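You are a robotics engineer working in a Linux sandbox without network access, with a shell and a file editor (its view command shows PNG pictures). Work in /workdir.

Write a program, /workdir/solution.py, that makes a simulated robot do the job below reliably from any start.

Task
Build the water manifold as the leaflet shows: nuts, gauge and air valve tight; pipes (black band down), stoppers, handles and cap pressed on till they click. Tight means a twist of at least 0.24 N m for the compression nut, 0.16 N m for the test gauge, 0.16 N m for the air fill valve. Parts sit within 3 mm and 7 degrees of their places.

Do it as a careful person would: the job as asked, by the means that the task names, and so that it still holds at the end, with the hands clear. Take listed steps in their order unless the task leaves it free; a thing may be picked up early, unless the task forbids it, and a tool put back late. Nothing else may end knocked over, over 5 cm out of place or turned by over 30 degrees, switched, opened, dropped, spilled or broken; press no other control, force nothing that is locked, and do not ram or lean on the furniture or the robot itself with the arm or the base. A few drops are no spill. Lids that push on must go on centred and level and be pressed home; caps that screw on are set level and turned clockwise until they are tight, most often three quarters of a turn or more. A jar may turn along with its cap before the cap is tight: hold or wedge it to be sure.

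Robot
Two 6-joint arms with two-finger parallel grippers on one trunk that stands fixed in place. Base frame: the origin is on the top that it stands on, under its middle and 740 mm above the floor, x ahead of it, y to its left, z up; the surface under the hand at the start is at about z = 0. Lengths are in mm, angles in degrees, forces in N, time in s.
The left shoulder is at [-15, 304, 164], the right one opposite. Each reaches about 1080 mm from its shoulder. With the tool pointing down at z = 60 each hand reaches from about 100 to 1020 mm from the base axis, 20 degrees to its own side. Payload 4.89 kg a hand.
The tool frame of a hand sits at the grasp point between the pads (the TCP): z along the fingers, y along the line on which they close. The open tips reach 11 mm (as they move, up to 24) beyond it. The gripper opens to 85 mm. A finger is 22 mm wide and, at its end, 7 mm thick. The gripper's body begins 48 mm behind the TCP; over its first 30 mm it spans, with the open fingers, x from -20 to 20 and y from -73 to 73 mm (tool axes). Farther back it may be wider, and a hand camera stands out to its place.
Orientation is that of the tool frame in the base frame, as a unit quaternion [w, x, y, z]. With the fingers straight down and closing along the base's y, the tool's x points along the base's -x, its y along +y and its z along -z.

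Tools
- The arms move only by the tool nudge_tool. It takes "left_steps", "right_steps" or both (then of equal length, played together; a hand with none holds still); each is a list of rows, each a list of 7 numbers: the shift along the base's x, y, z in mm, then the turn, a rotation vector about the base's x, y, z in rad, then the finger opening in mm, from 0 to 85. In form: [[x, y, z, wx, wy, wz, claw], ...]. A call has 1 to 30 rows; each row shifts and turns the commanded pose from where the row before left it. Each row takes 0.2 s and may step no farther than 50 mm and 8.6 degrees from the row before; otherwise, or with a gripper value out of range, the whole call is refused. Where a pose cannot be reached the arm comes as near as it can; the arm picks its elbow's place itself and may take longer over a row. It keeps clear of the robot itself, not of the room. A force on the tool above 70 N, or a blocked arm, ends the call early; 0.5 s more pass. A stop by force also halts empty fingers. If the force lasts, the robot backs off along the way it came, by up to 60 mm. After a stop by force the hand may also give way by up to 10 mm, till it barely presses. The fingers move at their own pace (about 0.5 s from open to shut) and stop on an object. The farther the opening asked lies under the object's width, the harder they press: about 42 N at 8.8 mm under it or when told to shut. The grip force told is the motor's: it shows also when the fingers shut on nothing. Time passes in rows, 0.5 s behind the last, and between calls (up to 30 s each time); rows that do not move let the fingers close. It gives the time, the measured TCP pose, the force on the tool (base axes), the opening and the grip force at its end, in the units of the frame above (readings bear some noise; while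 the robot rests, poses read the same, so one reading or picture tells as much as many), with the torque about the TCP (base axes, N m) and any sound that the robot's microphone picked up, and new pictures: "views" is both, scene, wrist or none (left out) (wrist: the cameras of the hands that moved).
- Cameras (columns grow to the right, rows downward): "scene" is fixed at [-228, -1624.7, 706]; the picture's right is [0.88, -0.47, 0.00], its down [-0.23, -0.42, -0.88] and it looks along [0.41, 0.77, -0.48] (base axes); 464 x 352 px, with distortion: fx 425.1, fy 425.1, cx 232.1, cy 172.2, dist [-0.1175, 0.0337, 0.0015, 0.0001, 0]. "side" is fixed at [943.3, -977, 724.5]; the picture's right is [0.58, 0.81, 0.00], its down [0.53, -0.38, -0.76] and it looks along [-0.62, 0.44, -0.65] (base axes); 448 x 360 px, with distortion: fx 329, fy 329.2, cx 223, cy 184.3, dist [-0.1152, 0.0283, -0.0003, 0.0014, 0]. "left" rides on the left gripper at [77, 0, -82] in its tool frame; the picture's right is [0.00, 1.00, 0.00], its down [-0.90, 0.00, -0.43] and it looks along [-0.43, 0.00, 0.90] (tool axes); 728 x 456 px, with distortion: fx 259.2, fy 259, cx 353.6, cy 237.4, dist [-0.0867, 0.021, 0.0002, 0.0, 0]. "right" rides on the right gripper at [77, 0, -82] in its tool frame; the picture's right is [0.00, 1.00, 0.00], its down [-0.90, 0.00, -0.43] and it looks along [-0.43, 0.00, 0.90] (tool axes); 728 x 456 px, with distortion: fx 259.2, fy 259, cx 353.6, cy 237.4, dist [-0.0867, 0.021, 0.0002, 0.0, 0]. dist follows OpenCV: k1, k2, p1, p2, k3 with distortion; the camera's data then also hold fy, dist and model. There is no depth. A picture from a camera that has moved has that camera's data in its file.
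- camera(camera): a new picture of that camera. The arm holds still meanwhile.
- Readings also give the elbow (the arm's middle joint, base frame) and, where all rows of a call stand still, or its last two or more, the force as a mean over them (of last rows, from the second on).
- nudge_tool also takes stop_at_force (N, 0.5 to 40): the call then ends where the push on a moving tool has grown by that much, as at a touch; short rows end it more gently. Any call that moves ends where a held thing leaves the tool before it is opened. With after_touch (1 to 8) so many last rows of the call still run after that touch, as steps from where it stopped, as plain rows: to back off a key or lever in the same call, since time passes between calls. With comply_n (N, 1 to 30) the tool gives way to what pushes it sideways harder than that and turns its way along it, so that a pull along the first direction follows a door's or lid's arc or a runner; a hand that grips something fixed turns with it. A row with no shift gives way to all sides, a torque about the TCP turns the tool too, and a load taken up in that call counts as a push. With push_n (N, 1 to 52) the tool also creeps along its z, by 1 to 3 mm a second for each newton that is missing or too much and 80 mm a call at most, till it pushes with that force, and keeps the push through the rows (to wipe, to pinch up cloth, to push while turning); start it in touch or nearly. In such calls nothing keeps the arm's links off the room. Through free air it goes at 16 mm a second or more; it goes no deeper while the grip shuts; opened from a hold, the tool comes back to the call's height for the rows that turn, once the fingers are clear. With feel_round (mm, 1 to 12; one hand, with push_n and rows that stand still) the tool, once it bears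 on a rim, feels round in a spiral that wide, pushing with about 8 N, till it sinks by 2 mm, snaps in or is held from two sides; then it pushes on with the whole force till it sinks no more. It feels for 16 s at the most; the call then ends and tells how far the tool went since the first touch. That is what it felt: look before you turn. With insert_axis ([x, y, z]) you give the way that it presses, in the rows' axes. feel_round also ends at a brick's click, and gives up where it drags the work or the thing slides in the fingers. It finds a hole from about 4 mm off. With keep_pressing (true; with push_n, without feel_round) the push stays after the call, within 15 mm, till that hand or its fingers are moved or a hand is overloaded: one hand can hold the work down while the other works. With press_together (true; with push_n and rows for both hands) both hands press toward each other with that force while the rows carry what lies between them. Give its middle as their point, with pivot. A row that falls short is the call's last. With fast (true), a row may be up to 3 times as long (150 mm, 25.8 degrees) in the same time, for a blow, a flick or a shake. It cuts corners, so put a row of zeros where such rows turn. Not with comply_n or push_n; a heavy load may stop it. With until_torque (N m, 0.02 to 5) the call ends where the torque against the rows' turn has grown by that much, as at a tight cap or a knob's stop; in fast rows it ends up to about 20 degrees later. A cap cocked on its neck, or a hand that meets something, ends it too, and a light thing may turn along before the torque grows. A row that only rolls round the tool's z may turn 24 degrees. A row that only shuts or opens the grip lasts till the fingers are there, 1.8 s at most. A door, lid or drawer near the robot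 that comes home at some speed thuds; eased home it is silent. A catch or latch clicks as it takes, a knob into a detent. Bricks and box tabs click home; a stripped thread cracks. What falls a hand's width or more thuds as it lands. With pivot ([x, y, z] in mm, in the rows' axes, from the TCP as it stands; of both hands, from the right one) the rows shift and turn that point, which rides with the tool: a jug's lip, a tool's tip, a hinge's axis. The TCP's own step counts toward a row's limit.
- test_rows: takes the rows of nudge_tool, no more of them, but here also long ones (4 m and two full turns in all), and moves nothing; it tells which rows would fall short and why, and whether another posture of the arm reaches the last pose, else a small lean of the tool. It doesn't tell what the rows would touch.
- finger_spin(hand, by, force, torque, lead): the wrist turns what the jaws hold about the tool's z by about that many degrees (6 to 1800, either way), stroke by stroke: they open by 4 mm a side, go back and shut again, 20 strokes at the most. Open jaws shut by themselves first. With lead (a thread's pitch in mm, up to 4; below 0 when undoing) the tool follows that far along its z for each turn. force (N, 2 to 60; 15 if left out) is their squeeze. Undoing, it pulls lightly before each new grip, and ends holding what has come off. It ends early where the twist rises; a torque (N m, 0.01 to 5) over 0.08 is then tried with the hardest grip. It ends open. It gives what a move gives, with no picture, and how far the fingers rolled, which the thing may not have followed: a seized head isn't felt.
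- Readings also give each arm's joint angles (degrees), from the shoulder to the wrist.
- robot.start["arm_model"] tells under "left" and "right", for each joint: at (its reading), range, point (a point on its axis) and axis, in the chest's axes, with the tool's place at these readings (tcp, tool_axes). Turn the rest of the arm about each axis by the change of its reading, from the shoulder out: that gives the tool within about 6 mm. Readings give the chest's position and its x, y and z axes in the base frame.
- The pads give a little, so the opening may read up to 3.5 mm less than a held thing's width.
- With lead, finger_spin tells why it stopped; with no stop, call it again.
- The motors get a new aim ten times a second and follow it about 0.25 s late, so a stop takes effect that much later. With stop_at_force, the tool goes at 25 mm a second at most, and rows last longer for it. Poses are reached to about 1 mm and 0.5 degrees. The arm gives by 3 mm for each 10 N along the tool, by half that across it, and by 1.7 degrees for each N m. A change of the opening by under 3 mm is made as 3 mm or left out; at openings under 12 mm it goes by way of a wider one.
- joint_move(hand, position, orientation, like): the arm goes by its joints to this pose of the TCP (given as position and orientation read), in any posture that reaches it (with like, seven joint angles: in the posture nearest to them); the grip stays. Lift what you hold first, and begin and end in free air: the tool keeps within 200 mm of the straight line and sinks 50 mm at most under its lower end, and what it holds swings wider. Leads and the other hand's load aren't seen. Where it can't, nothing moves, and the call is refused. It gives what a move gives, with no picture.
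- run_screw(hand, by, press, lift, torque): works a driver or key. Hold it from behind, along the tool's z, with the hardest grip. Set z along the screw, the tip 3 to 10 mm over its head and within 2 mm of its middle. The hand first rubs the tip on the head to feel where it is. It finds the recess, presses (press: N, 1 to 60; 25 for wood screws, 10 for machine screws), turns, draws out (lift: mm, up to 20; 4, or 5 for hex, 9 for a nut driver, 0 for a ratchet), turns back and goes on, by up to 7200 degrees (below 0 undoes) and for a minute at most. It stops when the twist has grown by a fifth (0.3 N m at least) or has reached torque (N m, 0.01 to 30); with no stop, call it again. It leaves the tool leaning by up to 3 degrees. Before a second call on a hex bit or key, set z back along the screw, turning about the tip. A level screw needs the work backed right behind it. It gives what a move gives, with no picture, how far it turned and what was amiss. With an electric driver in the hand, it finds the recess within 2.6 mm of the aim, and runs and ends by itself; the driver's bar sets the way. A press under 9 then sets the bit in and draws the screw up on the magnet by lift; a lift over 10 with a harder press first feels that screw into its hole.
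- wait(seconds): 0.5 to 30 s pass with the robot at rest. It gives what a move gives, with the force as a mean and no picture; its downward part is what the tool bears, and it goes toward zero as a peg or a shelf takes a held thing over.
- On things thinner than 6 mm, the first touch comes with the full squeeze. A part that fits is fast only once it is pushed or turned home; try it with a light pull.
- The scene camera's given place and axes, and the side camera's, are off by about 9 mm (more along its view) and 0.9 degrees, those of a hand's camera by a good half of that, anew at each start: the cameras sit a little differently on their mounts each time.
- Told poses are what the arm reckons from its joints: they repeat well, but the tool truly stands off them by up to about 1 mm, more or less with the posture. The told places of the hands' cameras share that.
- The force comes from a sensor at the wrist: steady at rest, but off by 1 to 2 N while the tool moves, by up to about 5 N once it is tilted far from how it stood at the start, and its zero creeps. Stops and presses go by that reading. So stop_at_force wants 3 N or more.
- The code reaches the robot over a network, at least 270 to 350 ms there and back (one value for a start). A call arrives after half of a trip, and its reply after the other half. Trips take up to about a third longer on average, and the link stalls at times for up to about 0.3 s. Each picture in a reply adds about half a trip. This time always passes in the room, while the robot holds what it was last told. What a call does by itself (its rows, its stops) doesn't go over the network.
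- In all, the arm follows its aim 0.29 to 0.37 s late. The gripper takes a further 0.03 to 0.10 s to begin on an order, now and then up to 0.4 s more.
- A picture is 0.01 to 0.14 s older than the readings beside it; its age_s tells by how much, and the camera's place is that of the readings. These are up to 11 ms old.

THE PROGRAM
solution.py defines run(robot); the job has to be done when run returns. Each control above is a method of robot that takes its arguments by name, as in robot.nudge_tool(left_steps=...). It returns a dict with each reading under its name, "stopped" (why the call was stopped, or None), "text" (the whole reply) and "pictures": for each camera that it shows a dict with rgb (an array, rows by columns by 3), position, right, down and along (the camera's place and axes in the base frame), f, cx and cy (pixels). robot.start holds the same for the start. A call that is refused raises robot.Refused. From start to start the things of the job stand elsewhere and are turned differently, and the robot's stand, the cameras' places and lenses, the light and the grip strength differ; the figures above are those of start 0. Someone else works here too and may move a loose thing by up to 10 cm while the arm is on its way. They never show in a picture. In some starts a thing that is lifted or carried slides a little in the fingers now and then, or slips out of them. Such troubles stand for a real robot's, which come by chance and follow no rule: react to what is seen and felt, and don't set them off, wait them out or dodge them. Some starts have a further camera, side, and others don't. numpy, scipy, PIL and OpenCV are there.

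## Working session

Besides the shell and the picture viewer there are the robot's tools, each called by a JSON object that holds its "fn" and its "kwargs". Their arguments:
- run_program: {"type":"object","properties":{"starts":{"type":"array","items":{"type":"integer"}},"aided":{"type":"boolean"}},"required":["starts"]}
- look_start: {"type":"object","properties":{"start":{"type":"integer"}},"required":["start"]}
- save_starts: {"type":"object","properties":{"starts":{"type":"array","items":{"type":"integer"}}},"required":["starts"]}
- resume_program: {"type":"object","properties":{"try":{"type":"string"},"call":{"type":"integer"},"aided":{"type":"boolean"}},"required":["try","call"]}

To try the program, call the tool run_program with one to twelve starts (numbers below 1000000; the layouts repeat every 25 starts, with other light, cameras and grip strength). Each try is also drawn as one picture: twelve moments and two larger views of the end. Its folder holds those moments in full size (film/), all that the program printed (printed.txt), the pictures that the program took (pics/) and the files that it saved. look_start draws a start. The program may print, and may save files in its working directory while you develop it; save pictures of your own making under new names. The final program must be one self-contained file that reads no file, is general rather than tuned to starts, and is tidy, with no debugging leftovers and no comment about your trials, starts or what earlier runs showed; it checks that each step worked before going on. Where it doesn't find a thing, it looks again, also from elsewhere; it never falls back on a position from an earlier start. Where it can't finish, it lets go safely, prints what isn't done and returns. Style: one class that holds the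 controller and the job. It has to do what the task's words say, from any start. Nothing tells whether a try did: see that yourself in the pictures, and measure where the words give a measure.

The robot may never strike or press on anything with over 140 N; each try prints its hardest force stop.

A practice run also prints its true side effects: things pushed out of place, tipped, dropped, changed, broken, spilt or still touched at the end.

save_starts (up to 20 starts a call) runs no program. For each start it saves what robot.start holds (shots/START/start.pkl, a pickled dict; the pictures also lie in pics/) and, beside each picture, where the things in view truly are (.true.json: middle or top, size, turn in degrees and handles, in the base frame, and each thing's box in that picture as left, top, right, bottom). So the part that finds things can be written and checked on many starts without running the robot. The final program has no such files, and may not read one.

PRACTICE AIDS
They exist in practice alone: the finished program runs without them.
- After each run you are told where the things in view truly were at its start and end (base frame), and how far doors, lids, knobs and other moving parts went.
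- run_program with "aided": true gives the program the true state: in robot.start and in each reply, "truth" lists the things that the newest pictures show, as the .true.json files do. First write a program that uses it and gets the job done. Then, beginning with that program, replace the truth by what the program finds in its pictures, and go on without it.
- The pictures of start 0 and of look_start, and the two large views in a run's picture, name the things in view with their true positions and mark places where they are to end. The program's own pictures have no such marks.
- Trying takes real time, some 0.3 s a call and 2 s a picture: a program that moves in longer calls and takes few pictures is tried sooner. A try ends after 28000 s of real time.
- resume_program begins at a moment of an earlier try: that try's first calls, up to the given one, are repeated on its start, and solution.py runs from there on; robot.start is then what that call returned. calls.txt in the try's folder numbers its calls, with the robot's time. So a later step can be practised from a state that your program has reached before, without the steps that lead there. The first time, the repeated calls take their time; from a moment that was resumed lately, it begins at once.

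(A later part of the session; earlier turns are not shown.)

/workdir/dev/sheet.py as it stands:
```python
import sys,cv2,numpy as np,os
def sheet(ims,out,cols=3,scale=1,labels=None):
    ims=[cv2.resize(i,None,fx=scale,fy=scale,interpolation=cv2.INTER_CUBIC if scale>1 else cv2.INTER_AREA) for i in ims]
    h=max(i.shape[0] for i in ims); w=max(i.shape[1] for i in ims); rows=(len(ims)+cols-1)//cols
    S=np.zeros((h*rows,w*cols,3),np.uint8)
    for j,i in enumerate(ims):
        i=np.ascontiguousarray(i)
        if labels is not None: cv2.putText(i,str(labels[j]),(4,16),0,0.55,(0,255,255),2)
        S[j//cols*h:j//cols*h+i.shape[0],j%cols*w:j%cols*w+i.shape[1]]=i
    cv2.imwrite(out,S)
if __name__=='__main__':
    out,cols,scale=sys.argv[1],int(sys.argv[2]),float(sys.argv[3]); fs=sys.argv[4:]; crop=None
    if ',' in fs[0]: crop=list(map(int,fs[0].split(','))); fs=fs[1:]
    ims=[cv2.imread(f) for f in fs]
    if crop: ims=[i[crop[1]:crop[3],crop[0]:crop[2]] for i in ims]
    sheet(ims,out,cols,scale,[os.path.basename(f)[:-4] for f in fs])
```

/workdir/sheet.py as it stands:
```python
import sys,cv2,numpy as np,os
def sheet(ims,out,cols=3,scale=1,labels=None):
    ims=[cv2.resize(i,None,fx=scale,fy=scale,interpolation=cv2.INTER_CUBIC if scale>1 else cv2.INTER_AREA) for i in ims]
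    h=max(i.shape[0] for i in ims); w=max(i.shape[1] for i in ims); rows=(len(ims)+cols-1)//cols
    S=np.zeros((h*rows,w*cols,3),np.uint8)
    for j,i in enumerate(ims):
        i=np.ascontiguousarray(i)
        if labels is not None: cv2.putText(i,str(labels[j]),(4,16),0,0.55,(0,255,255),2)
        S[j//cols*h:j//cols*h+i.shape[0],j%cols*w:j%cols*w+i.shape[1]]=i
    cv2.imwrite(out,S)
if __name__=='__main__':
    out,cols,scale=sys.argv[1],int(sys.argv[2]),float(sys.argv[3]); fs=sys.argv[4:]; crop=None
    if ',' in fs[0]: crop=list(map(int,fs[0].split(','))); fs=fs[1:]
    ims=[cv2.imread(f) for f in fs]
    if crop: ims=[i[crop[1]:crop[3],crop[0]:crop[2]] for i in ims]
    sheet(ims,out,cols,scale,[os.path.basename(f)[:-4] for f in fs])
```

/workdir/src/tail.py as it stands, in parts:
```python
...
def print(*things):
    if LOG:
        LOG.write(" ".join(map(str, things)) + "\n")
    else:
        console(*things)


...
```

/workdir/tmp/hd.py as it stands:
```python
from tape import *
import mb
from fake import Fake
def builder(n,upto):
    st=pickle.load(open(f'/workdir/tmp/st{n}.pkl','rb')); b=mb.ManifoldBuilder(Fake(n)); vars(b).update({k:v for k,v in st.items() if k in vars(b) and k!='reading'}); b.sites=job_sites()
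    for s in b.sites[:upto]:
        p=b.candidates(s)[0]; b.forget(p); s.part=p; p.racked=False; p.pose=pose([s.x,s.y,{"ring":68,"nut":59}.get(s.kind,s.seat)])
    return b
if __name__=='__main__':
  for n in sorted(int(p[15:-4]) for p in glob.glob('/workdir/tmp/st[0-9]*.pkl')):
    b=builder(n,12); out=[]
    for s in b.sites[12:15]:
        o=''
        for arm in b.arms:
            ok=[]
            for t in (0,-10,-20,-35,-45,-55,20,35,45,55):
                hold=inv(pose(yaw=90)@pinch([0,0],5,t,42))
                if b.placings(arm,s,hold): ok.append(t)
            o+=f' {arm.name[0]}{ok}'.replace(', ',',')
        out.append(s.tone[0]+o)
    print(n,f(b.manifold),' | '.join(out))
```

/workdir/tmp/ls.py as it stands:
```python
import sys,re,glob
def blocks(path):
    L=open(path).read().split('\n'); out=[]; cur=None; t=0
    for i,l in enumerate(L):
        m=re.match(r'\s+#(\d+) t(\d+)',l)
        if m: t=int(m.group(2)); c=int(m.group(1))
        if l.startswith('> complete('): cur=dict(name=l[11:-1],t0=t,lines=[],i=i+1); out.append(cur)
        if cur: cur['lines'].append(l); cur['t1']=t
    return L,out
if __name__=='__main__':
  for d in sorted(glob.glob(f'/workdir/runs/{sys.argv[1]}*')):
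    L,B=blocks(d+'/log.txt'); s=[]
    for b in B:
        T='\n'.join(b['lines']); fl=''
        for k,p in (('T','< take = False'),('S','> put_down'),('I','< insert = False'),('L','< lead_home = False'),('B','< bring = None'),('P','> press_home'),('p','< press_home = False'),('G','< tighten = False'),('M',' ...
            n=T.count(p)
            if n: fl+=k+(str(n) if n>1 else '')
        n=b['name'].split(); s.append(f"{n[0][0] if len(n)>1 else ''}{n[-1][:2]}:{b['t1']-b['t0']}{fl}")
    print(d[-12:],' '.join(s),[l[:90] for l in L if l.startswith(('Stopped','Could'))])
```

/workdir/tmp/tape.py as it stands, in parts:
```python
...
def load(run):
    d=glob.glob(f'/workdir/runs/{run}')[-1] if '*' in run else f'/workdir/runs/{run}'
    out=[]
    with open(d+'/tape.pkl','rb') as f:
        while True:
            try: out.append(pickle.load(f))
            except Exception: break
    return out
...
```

```bash
cd /workdir; sed -n 322,436p src/p1.py
```

```text
    weight = ((off_hue < 0.7) & (red < np.log(242 + 12))).astype(np.float32) + 1e-4
    light = green - cv2.GaussianBlur(green * weight, (0, 0), 7) / cv2.GaussianBlur(weight, (0, 0), 7)
    view.tone = np.dstack([hue, light])
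    view.mat = (np.hypot(off_hue, light / 0.55) < 1) & (red < np.log(242 + 12))
    mask_fingers(view, slack)
    return view


def mask_fingers(view, slack):
    solids = [apply(frame, box(*limits)) for frame, limits in finger_boxes(view.gap) + PALM_BOXES]
    view.fingers = grown(silhouette(view, solids, view.tool), slack)


def grown(mask, pixels):
    disc = cv2.getStructuringElement(cv2.MORPH_ELLIPSE, (2 * pixels + 1, 2 * pixels + 1))
    return cv2.dilate(mask.astype(np.uint8), disc) > 0


def project(view, points):
    """Pixels of points; those behind the camera fall far outside the picture."""
    local = (points - view.eye[:3, 3]) @ view.eye[:3, :3]
    flat = local[..., :2] / np.maximum(local[..., 2:], 1e-3)
    flat /= np.maximum(norm(flat, axis=-1, keepdims=True) / 3, 1)
    x, y = flat[..., 0], flat[..., 1]
    k1, k2, p1, p2, k3 = view.distortion
    r2 = x * x + y * y
    scale = 1 + r2 * (k1 + r2 * (k2 + r2 * k3))
    bent = np.stack([x * scale + 2 * p1 * x * y + p2 * (r2 + 2 * x * x),
                     y * scale + p1 * (r2 + 2 * y * y) + 2 * p2 * x * y], -1)
    return bent * view.lens.diagonal()[:2] + view.lens[:2, 2]


def on_level(view, pixel, height):
    """The point at this height that a pixel shows."""
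    flat = cv2.undistortPoints(np.array([[pixel]], float), view.lens, view.distortion).ravel()
    ray = view.eye[:3, :3] @ [*flat, 1]
    return view.eye[:3, 3] + ray * (height - view.eye[2, 3]) / min(ray[2], -1e-3)


def sample(view, layer, pixels, margin=2):
    """The layer's values at the pixels, and which of them the picture shows."""
    size = np.array(view.size[::-1])
    u, v = np.moveaxis(np.clip(pixels.round(), 0, size - 1).astype(int), -1, 0)
    inside = ((pixels > margin) & (pixels < size - 1 - margin)).all(-1)
    return layer[v, u], inside & ~view.fingers[v, u]


def silhouette(view, solids, frame, corner=(0, 0), size=None):
    mask = np.zeros(size or view.size, np.uint8)
    for corners in solids:
        pixels = (project(view, apply(frame, corners)) - corner) * 16
        cv2.fillConvexPoly(mask, cv2.convexHull(pixels.round().astype(np.int32)), 255, cv2.LINE_8, 4)
    return mask > 0


def visible_edges(model, eye, step):
    """Points on the outlines and sharp edges that are seen from eye, with their directions."""
    sight = eye - model.start
    left, right = np.sum(model.left * sight, 1) > 0, np.sum(model.right * sight, 1) > 0
    shown = (left ^ right) | (model.sharp & left)
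    along = (model.end - model.start)[shown]
    lengths = norm(along, axis=1)
    reach = np.cumsum(lengths)
    stations = np.arange(step / 2, reach[-1], step)
    edge = np.searchsorted(reach, stations)
    directions = along[edge] / lengths[edge, None]
    points = model.end[shown][edge] - directions * (reach[edge] - stations)[:, None]
    seen = np.ones(len(points), bool)
    for planes in model.planes:
        rate = (eye - points) @ planes[:, :3].T
        rate[abs(rate) < 1e-9] = 1e-9
        cut = -(points @ planes[:, :3].T + planes[:, 3] + 0.05) / rate
        seen &= np.where(rate < 0, cut, 0).max(1).clip(0) >= np.where(rate > 0, cut, 1).min(1)
    return points[seen], directions[seen]


def nearest_edges(view, pixels, normals, width):
    """How far along each normal the picture has an edge, and how clear that edge is."""
    offsets = np.arange(-width - 1, width + 1.01, 0.5)
    profile = 0
    for side in (-1, 0, 1):
        spots = pixels[:, None] + normals[:, None] * offsets[:, None] + side * normals[:, None, ::-1] * [1, -1]
        profile += cv2.remap(view.image, spots.astype(np.float32), None, cv2.INTER_LINEAR) / 3
    slope = norm(profile[:, 2:] - profile[:, :-2], axis=2)
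    before, here, after, offsets = slope[:, :-2], slope[:, 1:-1], slope[:, 2:], offsets[2:-2]
    merit = ((here >= after) & (here > before)) * np.sqrt(here) * np.exp(-(offsets / width) ** 2)
    best = np.arange(len(pixels)), merit.argmax(1)
    before, here, after, found = before[best], here[best], after[best], merit[best] > 0
    between = 0.25 * (before - after) / np.minimum(before - 2 * here + after, -1e-6)
    return offsets[best[1]] + between * found, np.clip((here - 0.04) / 0.16, 0, 1) * found


def fit(views, model, place, spread, widths, step, start=None):
    """Fits the values from which place(values, view) makes the model's pose.

    The values are expected within spread of zero. Returns them with the share of the model's
    edges that the pictures confirm."""
    values = np.zeros(len(spread)) if start is None else start
    stiffness, quality = 1 / np.square(spread), 0.0
    for width in widths:
        matches, weights = [], []
        for view in views:
            frame = place(values, view)
            points, directions = visible_edges(model, apply(inv(frame), view.eye[:3, 3]), step)
            pixels = project(view, apply(frame, points))
            seen = sample(view, view.mat, pixels, 6)[1]
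            if seen.sum() < 5:
                continue
            points, pixels = points[seen], pixels[seen]
            normals = (project(view, apply(frame, points + 0.1 * directions[seen])) - pixels)[:, ::-1] * [1, -1]
            normals /= norm(normals, axis=1, keepdims=True) + 1e-9
            offsets, clearness = nearest_edges(view, pixels, normals, width)
            matches.append((view, points, normals, pixels + normals * offsets[:, None]))
            weights.append(clearness)
        if not matches:
```

```bash
cd /workdir; sed -n 808,938p src/p2.py; ls; ls tmp; nproc
```

```text
        tool, start = tools[best], arm.command
        room = self.clearance(arm, [tool, *self.ways_off(part, tool)], group.opening, ignore=[part]).min()
        if distance[best] > 12 or angle[best] > 14 or room < 1:
            return False
        if self.align(backed(tool, self.standoff(part) - 10)) and self.follow([tool], step=5, stop_at_force=8):
            self.grip(0)
            if self.holds(group.width):
                hold = inv(self.measured(arm)) @ part.pose
                hold[1, 3] -= apply(hold, KINDS[kind].height / 2 * UP)[1]
                arm.load = Record(part=part, hold=hold, width=group.width, opening=group.opening)
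                self.forget(part)
                self.follow([shifted(tool, self.lift(part))], step=20)
                return self.still_held()
        self.follow([start], group.opening)
        self.notice(self.picture(), part)
        return False

    def still_held(self):
        arm = self.arm
        if not self.holds(arm.load.width):
            self.last_loss, arm.load = arm.command[:3, 3].copy(), None
        return arm.load is not None

    def put_down(self, wanted=None):
        """Sets the held part on an open spot of the mat, as near as may be to the wanted pose."""
        arm, load = self.arm, self.arm.load
        spots = self.open_spots(load.part)
        options = self.put_downs(arm, load.part, load.hold, load.opening, spots)
        if wanted is not None:
            options.sort(key=lambda option: sum(apart(option[2], wanted)))
        for _, tool, frame in options[:4]:
            arrived = self.travel(shifted(tool, 45 * UP))
            if not self.still_held():
                return
            if arrived and self.follow([shifted(tool, 10 * UP)]):
                self.follow([shifted(tool, -1 * UP)], step=2, stop_at_force=3.5)
                self.follow([shifted(tool, self.headroom(load.part.kind) * UP)], load.opening)
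                load.part.pose, load.part.racked, arm.load = frame, False, None
                self.loose.append(load.part)
                return
        raise RuntimeError(f"there is no room to set the {load.part.kind} down")

    def foot_height(self):
        return (self.measured(self.arm) @ self.arm.load.hold)[2, 3]

    def bring(self, site):
        """Holds the part just over its place and returns the tool's pose at the mouth, or None."""
        arm, checked = self.arm, False
        for _ in range(4):
            options = self.placings(arm, site, arm.load.hold, 1)
            arrived = options and self.travel(shifted(options[0][1], 45 * UP))
            if not options or not self.still_held():
                return None
            if not arrived:
                continue
            if checked or self.see_manifold():
                tools = self.entry_poses(site, arm.load.hold)
                distance, angle = apart(tools, options[0][1])
                if distance[angle.argmin()] < 8:
                    tool = tools[angle.argmin()]
                    return tool if self.align(shifted(tool, 6 * UP)) and self.still_held() else None
            else:
                checked = True
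        return None

    def lead_home(self, site, tool, feel):
        """Leads the part from over its mouth down to its seat; tells whether it went in."""
        depth, clicks = site.entry - site.seat, self.clicks
        sleeve = site.kind in ("ring", "nut")
        inside = site.entry - (8 if sleeve else min(depth / 2, 3))
        self.follow([shifted(tool, -(10 if sleeve else depth + 2) * UP)], step=2, stop_at_force=4)
        if self.foot_height() > inside:
            self.push(8, feel_round=feel)
        if self.foot_height() > inside:
            return self.clicks > clicks
        if sleeve:
            self.follow([shifted(tool, -depth * UP)], step=5, stop_at_force=8)
            return self.foot_height() < site.entry - 35
        deepest = shifted(self.arm.command, -13 * UP)
        if site.kind not in THREADS and self.follow([deepest], step=2, stop_at_force=36):
            self.arm.command = deepest
            self.follow([self.measured(self.arm)])
        return self.clicks > clicks or self.foot_height() < site.seat + 3

    def insert(self, site):
        """Puts the held part into its place and lets go; False if it was set down or lost instead."""
        arm, load = self.arm, self.arm.load
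        for feel in (3, 5):
            tool = self.bring(site)
            if tool is None:
                break
            clicks = self.clicks
            if self.lead_home(site, tool, feel) and (self.clicks > clicks or self.holds(load.width)):
                height = {"ring": 68, "nut": THREADS["nut"].loose}.get(site.kind, site.seat)
                site.part, site.turned, arm.load = load.part, 0.0, None
                site.part.pose, site.part.home = pose([site.x, site.y, height]), self.clicks > clicks
                self.follow([shifted(tool, self.headroom(site.kind) * UP)], round(load.width[1] + 7))
                return True
            self.follow([shifted(tool, 45 * UP)])
            if not self.still_held():
                return False
        if arm.load:
            self.put_down()
        return False

    def press_home(self, site):
        """Presses on the part with the shut fingers; tells whether it then sits on its seat."""
        top = site.seat + {"handle": 16.5}.get(site.kind, KINDS[site.kind].height)

        def poses(tilt):
            axis = apply(self.manifold, [site.x, site.y, 0])
            return spun(pinch(axis, top, tilt, 0), axis, heading(self.manifold[:, 0]) + np.arange(0, 360, 30))

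        beneath = [other.part for other in self.sites if (other.x, other.y) == (site.x, site.y)]
        options = [(cost + self.switching(arm) + abs(tilt) / 5, arm, tilt, tool)
                   for arm in self.arms for tilt in (0, 20, -20, 35, -35)
                   for cost, tool in self.rated(arm, poses(tilt), lambda tools: [shifted(tools, 55 * UP)], 0, beneath)[:1]]
        for _, arm, tilt, tool in sorted(options, key=lambda option: option[0])[:3]:
            self.use(arm)
            if not self.travel(shifted(tool, 55 * UP), 0) or not self.see_manifold():
                continue
            tools, clicks = poses(tilt), self.clicks
            tool = tools[apart(tools, tool)[1].argmin()]
            self.align(shifted(tool, 20 * UP))
            touched = not self.follow([shifted(tool, -4 * UP)], step=3, stop_at_force=5)
            if touched:
                self.push(52)
            home = touched and (self.clicks > clicks or self.measured(arm)[2, 3] < tool[2, 3] + 1.2)
            self.follow([shifted(tool, 55 * UP)])
            if not touched:
                self.last_loss, site.part = tool[:3, 3], None
dev
ed.py
mb.py
mk.sh
pics
runs
sheet.py
shots
solution.py
src
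start0
tmp
tools_sheet.py
a.png
b.png
c.png
c9.py
cal1.pkl
cal101.pkl
cal126.pkl
cal176.pkl
cal26.pkl
cal51.pkl
cal76.pkl
col.py
corr3.npy
corr3l.npy
cr.png
cr.py
d1.txt
d2.txt
dr.py
dry.py
dry0.txt
dry1.txt
dry10.txt
dry11.txt
dry12.txt
dry13.txt
dry14.txt
dry15.txt
dry16.txt
dry17.txt
dry18.txt
dry19.txt
dry2.txt
dry20.txt
dry21.txt
dry22.txt
dry23.txt
dry24.txt
dry3.txt
dry4.txt
dry5.txt
dry6.txt
dry7.txt
dry8.txt
dry9.txt
dryA.txt
dryB.txt
dryC.txt
dryD.txt
dryE.txt
e1.py
fake.py
fr.py
hd.py
hd2.py
hd3.py
hd4.py
hd5.py
hd6.py
hd7.py
hd8.py
held_012_start212.pkl
held_012_start217.pkl
held_012_start219.pkl
held_012_start220.pkl
held_012_start223.pkl
held_012_start227.pkl
hf.py
ho.py
ho_219.png
ho_220.png
ho_223.png
ins.py
layout.py
lb.py
lp.py
ls.py
m3.pkl
mapv.py
mkst.py
ms.py
pv.png
pv.py
r1.py
rp.py
sh.png
shd.py
sheet_right_0.png
sheet_right_18.png
sheet_right_9.png
sheet_scene_0.png
sheet_scene_18.png
sheet_scene_9.png
src_012
st0.pkl
st1.pkl
st10.pkl
st11.pkl
st12.pkl
st13.pkl
st14.pkl
st15.pkl
st16.pkl
st17.pkl
st18.pkl
st19.pkl
st2.pkl
st20.pkl
st21.pkl
st22.pkl
st23.pkl
st24.pkl
st3.pkl
st4.pkl
st5.pkl
st6.pkl
st7.pkl
st8.pkl
st9.pkl
sv.py
sv2.py
sv3.py
t1.py
t2.py
t3.py
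t4.py
t5.py
t6.py
t7.py
t8.py
tape.py
terms.py
tones.pkl
truth0.pkl
truth1.pkl
truth10.pkl
truth11.pkl
truth12.pkl
truth13.pkl
truth14.pkl
truth15.pkl
truth16.pkl
truth17.pkl
truth18.pkl
truth19.pkl
truth2.pkl
truth20.pkl
truth21.pkl
truth22.pkl
truth23.pkl
truth24.pkl
truth3.pkl
truth4.pkl
truth5.pkl
truth6.pkl
truth7.pkl
truth8.pkl
truth9.pkl
2
```

```bash
cd /workdir; ls runs; ls runs/013* | head -30; cat runs/01[23]*/*/log.txt runs/01[23]*/log.txt 2>/dev/null | grep -o "STOP .*" | sed 's/[0-9.]\+/N/g' | cut -c1-100 | sort | uniq -c | sort -rn | head -30; cd tmp; cat tape.py; cat ins.py; cat cr.py; cat hd8.py | head -40
```

```text
003_start1
004_start1
005_start1
006_start0
006_start1
006_start12
006_start18
006_start5
006_start9
007_start1
007_start101
007_start126
007_start26
007_start51
007_start76
008_start1
008_start101
008_start126
008_start151
008_start176
008_start26
008_start51
008_start76
009_start1
009_start101
009_start26
009_start51
009_start76
010_start200
010_start202
010_start203
010_start204
010_start205
010_start207
010_start209
010_start218
011_start201
011_start206
011_start208
011_start209
011_start210
011_start211
011_start213
011_start215
011_start216
011_start221
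011_start222
011_start224
012_start212
012_start214
012_start217
012_start219
012_start220
012_start223
012_start226
012_start227
013_start228
013_start229
013_start230
013_start231
013_start232
013_start233
013_start235
013_start236
013_start238
013_start239
013_start240
013_start242
runs/013_start228:
calls.txt
end.pkl
film
film.png
log.txt
pics
printed.txt
solution.py
state_118.pkl
state_131.pkl
state_151.pkl
state_175.pkl
state_227.pkl
state_241.pkl
state_253.pkl
state_300.pkl
state_342.pkl
state_38.pkl
state_388.pkl
state_436.pkl
state_450.pkl
state_463.pkl
state_58.pkl
state_72.pkl
state_95.pkl
survey.pkl
tape.pkl

runs/013_start229:
    265 STOP stopped in row N (right hand): the force on the tool changed by as much as was asked; the 
    127 STOP stopped in row N (right hand): it sank and bears again, or is held from two sides; the com
     67 STOP stopped in row N (right hand): the torque grew by the amount asked; the commanded pose is 
     47 STOP stopped in row N (right hand): the torque grew by the amount asked; the commanded pose is
     24 STOP stopped in row N (right hand): the force on the tool changed by as much as was asked; the
     21 STOP stopped in row N (right hand): the force on the tool passed its limit at N N (the reading
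     14 STOP stopped in row N (left hand): the force on the tool changed by as much as was asked; the c
      8 STOP stopped in row N (left hand): it sank and bears again, or is held from two sides; the comm
      7 STOP stopped in row N (right hand): the held thing left the tool; the commanded pose is now the
      7 STOP stopped in row N (right hand): the force on the tool passed its limit at N N (the readin
      6 STOP stopped in row N (right hand): the arm was blocked (upper arm on something outside); the c
      3 STOP stopped in row N (left hand): the torque grew by the amount asked; the commanded pose is 
      1 STOP stopped in row N (right hand): the held thing left the tool; the commanded pose is now th
      1 STOP stopped in row N (right hand): it sank and bears again, or is held from two sides; the com REAC
      1 STOP stopped in row N (left hand): the held thing left the tool; the commanded pose is now the
import sys,pickle,time,glob; sys.path[:0]=['/workdir']
import numpy as np,cv2
from mb import *
from sheet import sheet
def load(run):
    d=glob.glob(f'/workdir/runs/{run}')[-1] if '*' in run else f'/workdir/runs/{run}'
    out=[]
    with open(d+'/tape.pkl','rb') as f:
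        while True:
            try: out.append(pickle.load(f))
            except Exception: break
    return out
def decode(p): return {**p,'rgb':cv2.imdecode(p['rgb'],-1)}
def toolpose(r,h): o=r[h+'_orientation']; return pose(r[h+'_position'],0,Rotation.from_quat([*o[1:],o[0]]).as_matrix())
def shots(tape):
    """(call, hand, picture, reading)"""
    r=tape[0][2]; out=[]
    for k,(name,a,reply) in enumerate(tape):
        if name=='nudge_tool': r=reply
        if name=='camera': out.append((k,a['camera'],reply['pictures'][a['camera']],r))
    return out
def view_of(shot,mount=None):
    k,h,p,r=shot; p=decode(p)
    v=make_view(p,np.eye(4) if mount is None else mount,toolpose(r,h),min(85,r[h+'_finger_gap']),18 if mount is None else 5); v.bgr=p['rgb'][...,::-1].copy(); v.call=k
    return v
def overlay(im,view,model,frame,col,step=1.5,zoom=1,corner=(0,0)):
    P,_=visible_edges(model,apply(inv(frame),view.eye[:3,3]),step)
    for p in (project(view,apply(frame,P))-corner+0.5)*zoom-0.5: cv2.circle(im,(int(round(p[0])),int(round(p[1]))),0,col,-1)
def text(im,s,u,col=(255,255,255),sc=0.4): cv2.putText(im,s,(int(u[0]),int(u[1])),0,sc,col,1,cv2.LINE_AA)
def state(run,name='end.pkl'): return Record(**pickle.load(open(f'/workdir/runs/{run}/{name}','rb')))
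f=lambda M:None if M is None else np.round([*M[:2,3],heading(M[:,0])],1)
class Replay:
    replay=True
    class Refused(Exception): pass
    def __init__(s,run): s.tape=load(run); s.k=0; s.start=s.out(s.tape[0][2])
    def out(s,r): r=dict(r); r['pictures']={k:decode(p) for k,p in r['pictures'].items()}; return r
    def next(s,name,a):
        s.k+=1
        if s.k>=len(s.tape): raise SystemExit('tape ends')
        n,b,r=s.tape[s.k]
        if n!=name: raise SystemExit(f'diverged at {s.k}')
        return s.out(r)
    def nudge_tool(s,**a): return s.next('nudge_tool',a)
    def camera(s,**a): return s.next('camera',a)
import json,os
def pic_views(run,mount=None):
    d=f'/workdir/runs/{run}/pics/'; out=[]
    cam=None
    for fn in sorted(glob.glob(d+'*_right.json')):
        p=json.load(open(fn)); p['rgb']=cv2.imread(fn[:-4]+'png')[...,::-1].copy()
        a,_,b=np.linalg.svd(np.array([p[k] for k in('right','down','along')]).T); told=pose(p['position'],0,a@b)
        if cam is None:
            s=np.sin(np.radians(25.46)); c=np.cos(np.radians(25.46))
            cam=pose([77,0,-82],0,np.array([[0,1,0],[-c,0,-s],[-s,0,c]]).T); continue
        v=make_view(p,np.eye(4) if mount is None else mount,told@inv(cam),85,18 if mount is None else 5); v.bgr=p['rgb'][...,::-1].copy(); v.call=int(os.path.basename(fn)[:3]); out.append(v)
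    return out
import sys,re,glob
from ls import blocks
out={}
for d in sorted(glob.glob(f'/workdir/runs/{sys.argv[1]}*')):
    L,B=blocks(d+'/log.txt')
    for b in B:
        n=0; z0=None
        for l in b['lines']:
            m=re.match(r'< bring = \[(\S+) (\S+) (\S+)',l)
            if m: x0,y0,z0=map(float,m.groups()); s=''; continue
            if z0 is None: continue
            m=re.search(r'-> \[(\S+) (\S+) (\S+)\] yaw \S+ tilt (\S+)',l)
            if m:
                x,y,z,t=map(float,m.groups())
                s+=('f' if 'feel_round' in l else '')+f'{z-z0:.1f}'+('*' if 'snap' in l or 'click' in l else '')+(f'({((x-x0)**2+(y-y0)**2)**.5:.1f})' if 'feel_round' in l else '')+' '
            if l.startswith('< lead_home'):
                n+=1
                if n<3: out.setdefault(b['name'].split()[-1],[]).append(f"{d[-3:]}t{t:.0f}:{s.strip()}{'' if 'True' in l else ' X'}")
                z0=None
for k in sys.argv[2:]: print(k,' | '.join(out[k]),'\n')
from tape import *
cases=[('229',[262,-609,27],87),('231',[215,-20,7],433),('235',[390,-331,16],238),('235',[440,182,19],334),('235',[355,-9,21],407),('236',[370,-8,29],45),('238',[451,34,13],290),('239',[360,-14,65],31),('239',[450,121,7],91),('240',[151,-95,7],32),('240',[243,-173,34],529),('229',[195,-444,7],49)]
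ims=[]
for run,c,k0 in cases:
    run='013_start'+run; T=load(run); S=state(run); row=[]
    for s in shots(T):
        if not k0<=s[0]<k0+45: continue
        arm=[a for a in S.arms if a.name==s[1]][0]
        p=s[2]; d=norm(np.array(p['position'])-c)
        row.append((d,s,arm))
    out=[]
    for d,s,arm in sorted(row,key=lambda r:r[0]):
        v=view_of(s,arm.mount); px=project(v,np.array(c,float))
        if sample(v,v.mat,px,40)[1]:
            x0,y0=np.clip(px.astype(int)-55,0,[728-110,456-110]); im=cv2.resize(v.bgr[y0:y0+110,x0:x0+110],None,fx=2,fy=2,interpolation=cv2.INTER_CUBIC)
            text(im,f'{run[-3:]} #{s[0]} d{d:.0f}',(3,12)); out.append(im)
        if len(out)==2: break
    ims+=out+[np.zeros((220,220,3),np.uint8)]*(2-len(out))
cv2.imwrite('cr.png',np.vstack([np.hstack(ims[i:i+6]) for i in range(0,24,6)]))
from hd import *
from terms import terms
def from_state(run,name='end.pkl'):
    st=pickle.load(open(glob.glob(f'/workdir/runs/*{run}')[-1]+'/'+name,'rb')); b=mb.ManifoldBuilder(Fake(0)); vars(b).update({k:v for k,v in st.items() if k in vars(b)}); return b
if __name__=='__main__':
    b=from_state('217'); s=b.sites[11]; p=b.candidates(s)[0]; print(middle(p),heading(p.pose[:,2]),f(b.rack),len(b.arms[0].shunned),len(b.arms[1].shunned))
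    for arm in b.arms:
      for g in grasps(p):
        for T in g.tools:
            t=round(np.degrees(np.arctan2(T[2,0],-T[2,2])))
            if t in (2,22,-22,45,-45): print(arm.name,g.width[0],t,round(heading(T[:,1])-90),terms(b,arm,T,g.opening,[p]),'||',terms(b,arm,backed(T,60),g.opening,[p]))
    import mapv; sheet([mapv.draw(vars(b),3)],'/workdir/tmp/a.png',1,1)
    T=load('012_start223'); b=from_state('223')
    for k in (555,565):
        r=T[k][2]; print(r['right_joint angles'],terms(b,b.arms[0],toolpose(r,'right'),55), r['text'][r['text'].index('out of reach'):][:330])
```

```bash
cd /workdir/tmp; export OMP_NUM_THREADS=1; python3 ins.py 013 nut cap valve gauge handle stopper pipe | cut -c1-2600; grep -h "passed its limit\|blocked" ../runs/013*/log.txt | head -8 | cut -c1-260; python3 - <<'E'
from tape import *
T=load('013_start228')
for n,a,r in T:
    if r.get('stopped') and ('blocked' in r['stopped'] or 'limit' in r['stopped']): print(r['stopped']); print(r['right_joint angles'])
E
```

```text
nut 228t2:-9.4 -18.9 X | 228t2:-9.5 -74.9 | 228t1:-9.5 -75.2 | 229t2:-9.9 -75.9 | 230t2:-10.3 -76.0 | 230t22:-10.1 -18.3 X | 230t22:-9.6 -18.1 X | 230t45:-10.4 -76.1 | 231t2:-10.1 -76.0 | 231t12:-10.8 -16.1 X | 231t12:-10.2 -75.4 | 231t22:-10.6 -76.3 | 232t2:-9.9 -75.9 | 232t2:-10.0 -75.4 | 232t12:-10.5 -75.9 | 233t2:-10.3 -76.4 | 233t2:-9.8 -76.0 | 233t34:-10.3 -18.4 X | 233t35:-9.6 -33.2 X | 235t2:-10.0 -18.1 X | 235t2:-10.3 -18.4 X | 235t2:-9.7 -75.3 | 236t2:-9.9 -75.7 | 236t22:-10.1 -75.8 | 238t2:-10.3 -76.3 | 238t12:-10.2 -76.0 | 238t2:-10.6 -76.0 | 239t12:-10.1 -76.3 | 240t2:-10.2 -75.9 | 240t12:-10.0 -75.9 | 242t3:-10.2 -75.8 | 242t2:-10.4 -76.1 | 242t35:-10.6 -76.6 

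cap 228t1:-2.7 f-10.9(0.9) -12.4* -12.3 | 231t2:-6.5 -7.9* -8.0 | 232t2:-6.9 -8.3* -8.4 | 235t2:-10.6 -12.2* -12.2 | 238t-23:1.8 f-6.9(1.1) -8.0* -7.9 | 239t56:-4.6 -6.3* | 240t1:2.1 f-6.6(0.8) -8.1* | 242t58:2.2 f-6.2(6.4) -8.7* -8.8 

valve 228t-35:-3.9 | 229t-35:-4.3 | 231t-55:-3.5 | 232t-55:-3.4 | 233t-44:6.5 f-1.3(2.1) X | 233t-45:6.0 f-0.9(1.9) X | 235t-35:-3.0 | 238t-55:-3.7 | 239t-56:0.9 f-4.2(1.1) | 240t45:-2.7 | 242t-35:-4.5 

gauge 228t1:2.0 f-3.2(1.1) | 232t2:-3.3 | 233t1:6.4 f0.7(3.0) X | 233t1:5.7 f1.2(4.6) X | 235t22:1.7 f-3.2(8.1) | 236t2:-2.8 | 238t2:-3.1 | 239t2:-2.8 | 240t2:-2.8 | 242t3:-2.8 

handle 228t22:-7.0 -8.2* | 228t-37:1.5 f-6.2(1.9) -7.9* -7.9 | 228t2:-7.1 -8.1* | 229t2:0.7 f-6.9(0.3) -8.2* | 229t2:0.6 f-6.9(0.3) -8.3* | 229t2:0.8 f-6.9(1.3) -8.2* | 231t-36:-6.5 -8.3* -8.2 | 231t-56:-7.2 -8.8* | 232t-56:0.1 f-6.3(1.0) -8.0* | 232t2:0.8 f-7.1(0.9) -8.3* | 232t-57:-0.7 f-6.1(2.0) -8.6* | 233t-55:-6.9 -8.0* | 233t2:0.8 f-7.0(0.5) -8.3* -8.3 | 233t-56:0.5 f-8.5*(0.5) -8.9 | 235t-36:1.5 f-6.3(0.8) -7.9* -7.8 | 236t22:-7.1 -8.1* -8.1 | 236t-45:-6.5 -8.4* -8.4 | 236t-36:-5.1 -7.1* | 238t-38:-0.4 f-6.9(1.9) -9.1* -9.1 | 238t2:1.0 f-7.0(0.9) -8.1* -8.0 | 238t-13:-6.8 -7.9* | 239t-57:0.2 f-6.8(0.2) -8.3* -8.3 | 239t48:1.8 f-4.7(2.0) -6.8* | 240t12:1.4 f-5.3(0.5) -6.4* -6.4 | 240t2:-5.7 -6.8* | 242t23:-0.6 f-6.7(0.9) -8.3* -8.3 | 242t47:2.2 f-4.2(0.7) -6.0* -6.0 | 242t-47:1.2 f-6.6(0.7) -8.4* -8.4 

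stopper 228t-56:-12.9 -14.4* | 228t-56:-12.8 -14.9* -14.8 | 228t56:-14.5 -16.3* | 230t-57:-14.4 -16.1* -16.1 | 230t-47:-0.9 f-11.5(2.1) -13.3* -13.2 | 231t-57:-12.9 -14.9* -14.8 | 231t-57:-12.2 -14.3* -14.3 | 231t-58:-1.6 f-12.4(0.1) -14.7* -14.8 | 232t-57:-1.1 f-12.5(0.4) -14.9* | 232t-48:-1.0 f-13.3(1.9) -15.0* -14.9 | 232t-56:-13.8 -14.6 | 233t-56:-13.0 -15.0* | 233t-56:-12.5 -14.3* | 235t-57:-1.5 f-12.3(1.4) -14.0* -14.0 | 235t-58:-1.6 f-13.6*(0.7) -14.7 -14.7 | 236t-57:-1.5 f-13.3(0.9) -14.9* | 236t55:-3.6 -14.6 -14.5 | 238t-55:-2.1 f-12.6(2.1) -14.2* | 238t-56:-12.6 -14.2* -14.1 | 239t-56:-13.0 -14.5* | 240t57:11.6 f11.3(2.7) X | 240t55:11.5 f11.8(6.3) X | 240t-56:-1.2 f-12.4(1.2) -13.9* | 242t56:-4.3 -15.3 -15.2 | 242t-37:-2.3 f-12.9(2.2) -14.9* -14.9 

pipe 228t2:-15.1 -15.2 | 228t2:-14.9 -14.9 | 228t2:-2.2 f-15.2(0.6) -16.6* | 229t2:-14.8 -16.1* -16.1 | 230t2:-1.3 f-14.4(0.2) -15.7* | 230t2:-1.4 f-14.6(1.1) -14.8 | 230t2:-14.6 -15.8* | 231t2:-14.8 -16.6* -17.0 | 231t2:-14.6 -15.9* -15.9 | 231t3:-14.7 -17.4* -17.6 | 232t2:-2.3 f-15.2(0.6) -16.5* | 232t3:-2.2 f-15.0(0.8) -15.1 | 232t-57:-2.0 f-16.3(2.1) -21.4 -21.3 | 233t2:-2.0 f-14.8(0.1) -16.8* | 233t2:-1.8 f-14.4(0.4) -16.0* | 233t2:-1.3 f-14.7(0.9) -16.2* | 235t2:-14.9 -15.6 -15.2 | 235t1:-2.1 f-14.6(1.6) -16.1* -16.1 | 235t2:-2.0 f-15.0(1.0) -16.1* | 236t2:-15.0 -15.9* -15.8 | 236t2:-14.9 -14.9 | 238t2:-14.8 -16.2* | 238t2:-14.8 -15.9* -15.9 | 238t2:-14.7 -14.7 | 239t2:-1.5 f-14.8(0.9) -15.1 -14.9 | 240t2:-14.7 -15.8* | 240t3:-1.2 f-14.4(0.8) -14.9 | 242t2:-2.5 f-14.9(0.4) -16.1* -16.1 | 242t2:-2.0 f-14.9(0.9) -15.6 -15.2 | 242t2:-1.6 f-15.0(0.4) -15.9* 

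   #464 t1058 r 27r g59  -> [310.9 -459.5 228.8] yaw 3 tilt 1 gap 59.3 F [-0.1, -0.2, 0.0] Tz 0.01 STOP stopped in row 9 (right hand): the arm was blocked (upper arm on something outside); the c
   #465 t1059 r 20r g59  -> [310.9 -463.9 231.3] yaw 1 tilt 1 gap 59.3 F [0.1, -0.2, -0.6] Tz 0.0 STOP stopped in row 2 (right hand): the arm was blocked (upper arm on something outside); the c
   #466 t1061 r 20r g59  -> [310.8 -467.4 232.9] yaw 0 tilt 1 gap 59.3 F [-0.6, -0.4, 0.5] Tz 0.0 STOP stopped in row 2 (right hand): the arm was blocked (upper arm on something outside); the c
   #377 t831 r 9r g0  -> [215.6 -124.3 77.5] yaw 65 tilt 55 gap 17.5 F [7.2, -7.8, -3.2] Tz -0.68 STOP stopped in row 9 (right hand): the force on the tool passed its limit at 100 N (the readin
   #378 t833 r 6r g0  -> [214.4 -39.4 113.0] yaw 72 tilt 55 gap 18.0 F [4.1, -5.5, 0.8] Tz -0.51 STOP stopped in row 6 (right hand): the force on the tool passed its limit at 71 N (the reading
   #379 t834 r 2r g0  -> [204.9 -33.1 114.7] yaw 73 tilt 56 gap 18.0 F [3.9, -5.7, 0.3] Tz -0.45 STOP stopped in row 2 (right hand): the force on the tool passed its limit at 96 N (the reading
   #380 t836 r 2r g0  -> [202.1 -31.7 115.8] yaw 70 tilt 56 gap 18.0 F [6.3, -8.4, 2.8] Tz -0.35 STOP stopped in row 2 (right hand): the force on the tool passed its limit at 76 N (the reading
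   #381 t837 r 2r g0  -> [199.7 -29.0 117.4] yaw 68 tilt 56 gap 18.0 F [7.4, -8.7, 4.0] Tz -0.38 STOP stopped in row 2 (right hand): the force on the tool passed its limit at 87 N (the reading
stopped in row 9 (right hand): the arm was blocked (upper arm on something outside); the commanded pose is now the measured one
[-40.3, -39.4, 0.0, 132.3, 91.8, 90.4, -42.8]
stopped in row 2 (right hand): the arm was blocked (upper arm on something outside); the commanded pose is now the measured one
[-41.2, -39.3, 0.0, 131.9, 91.6, 90.4, -42.5]
stopped in row 2 (right hand): the arm was blocked (upper arm on something outside); the commanded pose is now the measured one
[-41.8, -39.2, 0.0, 131.7, 91.5, 90.5, -42.3]
```

```bash
cd /workdir; grep -h -B1 -A2 "left the tool" runs/01[123]*/log.txt | cut -c1-190 | head -50; grep -h "feel_round" runs/013*/log.txt | cut -c1-150 | head -8; cat ed.py; cat tmp/dry.py tmp/fake.py tmp/terms.py tmp/ms.py
```

```text
> bring(red ring)
   #85 t188 r 12r g0  -> [194.2 -202.3 133.5] yaw 79 tilt 21 gap 0.0 F [-0.1, 1.3, -0.7] Tz -0.02 STOP stopped in row 4 (right hand): the held thing left the tool; the commanded pose is now 
< bring = None cpu 0.1
< insert = False cpu 0.1
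--
> bring(blue handle)
   #661 t1488 r 13r g0  -> [132.4 -134.3 60.7] yaw -97 tilt -13 gap 0.0 F [0.1, -0.5, -1.9] Tz -0.02 STOP stopped in row 1 (right hand): the held thing left the tool; the commanded pose is n
< bring = None cpu 0.1
< insert = False cpu 0.1
--
   #659 t1484 l 1r g0  -> [291.4 37.3 89.1] yaw -229 tilt 20 gap 25.9 F [1.0, 1.1, 1.1] Tz 0.49
   #660 t1490 l 30r g0 until_torque=0.55 -> [289.6 33.6 91.5] yaw -253 tilt 21 gap 0.0 F [-0.7, -2.2, 0.9] Tz 0.19 STOP stopped in row 21 (left hand): the held thing left the tool; the comma
   #661 t1492 l 1r g33  -> [289.6 33.5 91.5] yaw -253 tilt 21 gap 32.9 F [-1.1, -1.3, 0.3] Tz 0.18
   #662 t1493 l 1r g33  -> [289.6 33.6 91.5] yaw -253 tilt 21 gap 32.9 F [-0.8, -0.9, 0.2] Tz 0.16
--
> lead_home(white handle, [211.4 -117.7 79.8 yaw 166.0], 3)
   #638 t1422 r 1r g0 push_n=50 feel_round=3 -> [209.1 -117.5 43.0] yaw -14 tilt -54 gap 24.0 F [-2.1, 2.1, 2.7] Tz 0.52 HEARD snap STOP stopped in row 1 (right hand): the held thing left th
< lead_home = True cpu 0.0
   #639 t1424 r 1r g49  -> [208.6 -118.3 42.9] yaw -14 tilt -54 gap 48.7 F [-2.5, -0.3, -0.2] Tz 0.16
--
   #763 t1759 r 1r g0  -> [304.1 -7.3 90.5] yaw -199 tilt 20 gap 25.2 F [-0.1, 3.9, 0.0] Tz 0.12
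   #764 t1762 r 30r g0 until_torque=0.55 -> [305.6 -10.0 91.4] yaw -209 tilt 20 gap 0.0 F [-0.6, -0.1, 0.7] Tz 0.06 STOP stopped in row 9 (right hand): the held thing left the tool; the comm
   #765 t1764 r 1r g33  -> [305.6 -10.0 91.3] yaw -209 tilt 20 gap 32.9 F [-1.9, 1.6, -0.4] Tz 0.06
   #766 t1765 r 1r g33  -> [305.6 -10.0 91.4] yaw -209 tilt 20 gap 32.9 F [-1.9, 1.3, -0.1] Tz 0.06
--
> put_down()
   #614 t1469 r 19r g0  -> [248.3 -21.7 212.6] yaw -241 tilt -10 gap 0.0 F [-0.3, 0.0, 1.3] Tz -0.02 STOP stopped in row 7 (right hand): the held thing left the tool; the commanded pose is n
< put_down = None cpu 0.5
< insert = False cpu 5.8
--
> put_down([377.4 98.8 7.0 yaw -130.0])
   #432 t1122 r 30r g0  -> [367.2 108.8 100.6] yaw -220 tilt 2 gap 0.0 F [-0.9, 0.1, 0.0] Tz 0.01 HEARD thud STOP stopped in row 30 (right hand): the held thing left the tool; the commanded 
< put_down = None cpu 0.4
> search(fn, 1)
--
DROP red handle in row 12 of 27
   #835 t2160 r 14r g54  -> [277.4 -505.6 75.8] yaw 35 tilt 21 gap 0.0 F [0.1, -1.3, 0.9] Tz -0.07 STOP stopped in row 4 (right hand): the held thing left the tool; the commanded pose is now
   #836 t2161 r 1r g0  -> [277.4 -505.9 75.6] yaw 35 tilt 21 gap 0.0 F [0.0, -1.4, 0.2] Tz -0.08
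< put_down = None cpu 0.6
--
> bring(valve)
   #943 t2441 r 22r g0  -> [152.3 -38.1 90.5] yaw -15 tilt -18 gap 0.0 F [-1.9, 1.1, 2.7] Tz 0.06 STOP stopped in row 7 (right hand): the held thing left the tool; the commanded pose is now 
< bring = None cpu 0.3
< insert = False cpu 0.3
   #70 t148 r 1r g0 push_n=8 feel_round=3 -> [229.9 -219.1 114.4] yaw 43 tilt 2 gap 14.9 F [-0.2, -0.3, 1.0] Tz 0.02 STOP stopped in row 1 (right hand
   #339 t699 r 1r g0 push_n=8 feel_round=3 -> [173.6 -87.1 77.6] yaw -2 tilt -36 gap 42.0 F [-0.8, -1.5, 2.2] Tz 0.15 STOP stopped in row 1 (right han
   #447 t1026 r 1r g0 push_n=8 feel_round=3 -> [236.8 -25.0 115.7] yaw 88 tilt 1 gap 14.9 F [-0.9, -0.2, 0.2] Tz 0.01 STOP stopped in row 1 (right han
   #462 t1054 r 1r g0 push_n=8 feel_round=3 -> [226.3 -289.1 106.0] yaw 58 tilt 1 gap 50.4 F [-0.4, -0.6, -2.0] Tz -0.03 STOP stopped in row 1 (right 
   #505 t1215 r 1r g0 push_n=8 feel_round=3 -> [271.2 -486.3 84.7] yaw -188 tilt 2 gap 42.0 F [0.0, 0.1, 1.8] Tz 0.01 STOP stopped in row 1 (right han
   #540 t1326 r 1r g0 push_n=8 feel_round=3 -> [280.4 -421.8 84.7] yaw -188 tilt 2 gap 42.0 F [-0.4, 0.4, 1.7] Tz 0.02 STOP stopped in row 1 (right ha
   #574 t1434 r 1r g0 push_n=8 feel_round=3 -> [260.7 -549.7 85.5] yaw -189 tilt 2 gap 42.0 F [-0.6, 0.4, 2.3] Tz 0.02 STOP stopped in row 1 (right ha
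   #42 t92 r 1r g0 push_n=8 feel_round=3 -> [183.6 -198.8 116.0] yaw 68 tilt 3 gap 16.0 F [0.2, -0.2, 0.9] Tz -0.01 STOP stopped in row 1 (right hand)
class F:
    def __init__(s,p): s.p='/workdir/src/'+p; s.s=open(s.p).read()
    def __enter__(s): return s
    def __exit__(s,t,*a):
        if t is None: open(s.p,'w').write(s.s)
    def sub(s,a,b):
        assert s.s.count(a)==1,(s.s.count(a),a); s.s=s.s.replace(a,b)
    def all(s,a,b):
        assert s.s.count(a)>=1,a; s.s=s.s.replace(a,b)
    def between(s,a,b,new):
        assert s.s.count(a)==1,(s.s.count(a),a)
        i=s.s.index(a); j=s.s.index(b,i); s.s=s.s[:i]+new+s.s[j:]
from tape import *
import solution as S, traceback, io
from fake import Fake
class Dry(S.ManifoldBuilder):
    def picture(self): self.robot.robot.r['clock']+=0.6; return None
    def notice(self,*a): pass
    def measure(self,part): self.picture(); return True
    def see_manifold(self): self.picture(); return True
    def calibrate(self): self.arm.calibrated=True; self.robot.robot.r['clock']+=25; self.travel(pose([330,0,330],0,down(0)),85)
    def holds(self,w): return True
    def search(self,sat,r):
        if not sat(): S.print('SEARCH')
        return sat()
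    def lead_home(self,site,tool,feel):
        self.follow([shifted(tool,-(site.entry-site.seat)*UP)],step=5); self.robot.robot.r['clock']+=4; self.clicks+=site.kind not in THREADS; return True
    def swing(self,site,angle,rate,gap,torque,feed=0.0):
        r=super().swing(site,angle,rate,gap,torque,feed)
        if site.turned+r>1150: self.reading['stopped']='torque grew'
        return r
    def play(self,rows,**o):
        self.robot.robot.r['stopped']=None; return super().play(rows,**o)
def dry(n,verbose=False):
    st=pickle.load(open(f'/workdir/tmp/st{n}.pkl','rb')); fk=Fake(n); S.LOG=open(f'/workdir/tmp/dry{n}.txt','w',buffering=1)
    b=Dry(S.Spy(fk)); rd=b.reading; vars(b).update({k:v for k,v in st.items() if k in vars(b)}); b.sites=S.job_sites()
    for arm in b.arms:
        x,y,z,w=Rotation.from_matrix(arm.command[:3,:3]).as_quat(); fk.r[arm.name+'_position']=arm.command[:3,3].tolist(); fk.r[arm.name+'_orientation']=[w,x,y,z]
    b.reading=fk.r; t0=time.process_time(); out=[]
    for site in b.sites:
        c=fk.r['clock']
        try: b.complete(site); ok=''
        except RuntimeError as e: ok=' FAIL('+str(e)+')'; b.arm.load=None
        out.append(f"{site.kind[:2]}{b.arm.name[0].upper() if b.arm.name=='left' else ''}{fk.r['clock']-c:.0f}{'!' if b.cramped else ''}{ok}")
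    t=open(f'/workdir/tmp/dry{n}.txt').read()
    print(n,f"clock {fk.r['clock']:.0f} cpu {time.process_time()-t0:.0f} staged {t.count('> put_down')} parks {t.count('> park')}",' '.join(out),flush=True)
if __name__=='__main__':
    for n in sys.argv[1:]: dry(int(n))
import sys,pickle,time; sys.path[:0]=['/workdir']
import numpy as np
from scipy.spatial.transform import Rotation
class Fake:
    replay=True
    class Refused(Exception): pass
    def __init__(s,n,start=None):
        s.start=start or pickle.load(open(f'/workdir/shots/{n}/start.pkl','rb')); s.r={k:v for k,v in s.start.items() if k not in('pictures','arm_model')}; s.r['clock']=0
        s.width=None
    def nudge_tool(s,left_steps=None,right_steps=None,pivot=None,**o):
        h='left' if left_steps else 'right'; rows=np.array(left_steps or right_steps)
        assert 1<=len(rows)<=30
        p=np.array(s.r[h+'_position'],float); w,x,y,z=s.r[h+'_orientation']; R=Rotation.from_quat([x,y,z,w])
        c=None if pivot is None else p+pivot
        for row in rows:
            d=Rotation.from_rotvec(row[3:6]); q=p
            if c is None: p=p+row[:3]
            else: p=c+d.apply(p-c)+row[:3]; c=c+row[:3]
            roll=np.linalg.norm(np.cross(row[3:6],R.as_matrix()[:,2]))<2e-3
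            assert np.linalg.norm(p-q)<=50 and np.degrees(np.linalg.norm(row[3:6]))<=(24 if roll else 8.6),(row,p-q)
            R=d*R
        x,y,z,w=R.as_quat(); s.r=dict(s.r); s.r[h+'_position']=p.round(1).tolist(); s.r[h+'_orientation']=np.round([w,x,y,z],3).tolist()
        s.r[h+'_finger_gap']=rows[-1][6] if s.width is None else max(s.width,rows[-1][6]); s.r['stopped']=None; s.r['text']=''; s.r['clock']+=0.9+0.2*len(rows)
        return s.r
    def camera(s,camera):
        s.r['clock']+=0.4
        return {'pictures':{camera:s.start['pictures'][camera]}}
if __name__=='__main__':
    import solution
    b=solution.ManifoldBuilder(solution.Spy(Fake(int(sys.argv[1]))))
    b.survey()
from hd import *
def terms(b,arm,tool,gap,ignore=()):
    flat=tool[None]; j=joints_for(arm,flat)
    if np.isnan(j).any(): return 'no IK'
    links=posture(arm,j)[1]; sp=hand_spheres(gap); outline=np.vstack([hand_spheres(85)[:4], hand_spheres(85)[4::3]])
    wrist, limbs = beads(links[4:]), beads(links[1:4]); c,r=joined(carried(flat,sp),wrist,beads(links[3:4])); far=joined(carried(flat,outline),wrist); whole=joined(far,limbs)
    others=posture(arm.other,PARKED)[1]+[(arm.other.base*[1,1,0],arm.other.base,72)]
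    cells = np.clip((c[..., :2] - TABLE[0, 0, :2]) / CELL + 0.5, 0, np.array(TABLE.shape[:2]) - 1)
    outside, height = b.unknown[cells[..., 0].astype(int), cells[..., 1].astype(int)], c[..., 2]
    unseen = np.max([outside, (height - 100 + 1.75 * outside) / 2, height - 280], 0)
    d=dict(blocks=block_distance(c,r,b.obstacles(ignore)+MAST_FOOT),unseen=(unseen-r).min(1),foot=block_distance(*far,foot_blocks(arm))-11,sh=capsule_distance(*far,*links[0])-20,up=capsule_distance(*far,*links[1])-32,pole=capsule_distance(*whole,*MAST_POLE)-12,other=np.min([capsule_distance(*whole,*l)-35 for l in others],0))
    return f'{j[0].round(0)} '+' '.join(f'{k} {v[0]:.0f}' for k,v in d.items() if v[0]<15)
if __name__=='__main__':
  for n,k in ((0,12),(4,12),(4,14),(15,12),(15,13),(3,14)):
    b=builder(n,12); s=b.sites[k]
    for arm in b.arms[:1 if n in(0,4) else 2]:
      for t in (0,-12,-20,20,35):
        hold=inv(pose(yaw=90)@pinch([0,0],5,t,42))
        T=b.entry_poses(s,hold); T=T[np.argmax([(apply(inv(b.manifold),apply(x,[0,0,-100] if t else [-77,0,0]))[1])*(-1 if t else 1) for x in T])]
        print(n,s.tone,arm.name,t,terms(b,arm,shifted(T,-(s.entry-s.seat)*UP),49),'||',terms(b,arm,shifted(T,45*UP),49))
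from tape import *
import re
def measures(pattern,kind):
    for d in sorted(glob.glob(f'/workdir/runs/{pattern}*')):
        run=os.path.basename(d); L=open(d+'/log.txt').read().split('\n'); got=[]; call=0
        for l in L:
            m=re.match(r'\s+#(\d+) picture',l)
            if m: call=int(m.group(1))
            m=re.match(r'\s+measured (\w+) '+kind+r' (\w+) \[\s*(\S+)\s+(\S+)\s*\] dir (\S+) r(\d+) s(\S+)',l)
            if m: got.append((call,m.group(2),float(m.group(3)),float(m.group(4)),float(m.group(5)),float(m.group(7))))
        if not got: continue
        Sh={s[0]:s for s in shots(load(run))}; S=state(run)
        for call,rest,x,y,dr,sc in got:
            s=Sh[call]; v=view_of(s,[a for a in S.arms if a.name==s[1]][0].mount)
            yield run,call,v,resting(kind,rest,x,y,dr+90*(rest=='lying')),rest,sc
def crop(v,c,half=28,z=2.6):
    px=project(v,c); x0,y0=np.clip(px.astype(int)-half,0,[728-2*half,456-2*half]); return cv2.resize(v.bgr[y0:y0+2*half,x0:x0+2*half],(130,130),interpolation=cv2.INTER_CUBIC)
def grid(ims,n,fn):
    ims=ims+[ims[0]*0]*(-len(ims)%n); cv2.imwrite(fn,np.vstack([np.hstack(ims[i:i+n]) for i in range(0,len(ims),n)]))
if __name__=='__main__':
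    ims=[]
    for kind,half in (('nut',36),('cap',20)):
        for run,call,v,F,rest,sc in measures('013',kind):
            if kind=='nut' and rest=='standing' and sc>1.33: continue
            im=crop(v,apply(F,KINDS[kind].height/2*UP),half); text(im,f'{run[-3:]}#{call} {rest[:3]} {sc}',(1,10),sc=0.33); ims.append(im)
    grid(ims,10,'a.png'); print(len(ims))
```

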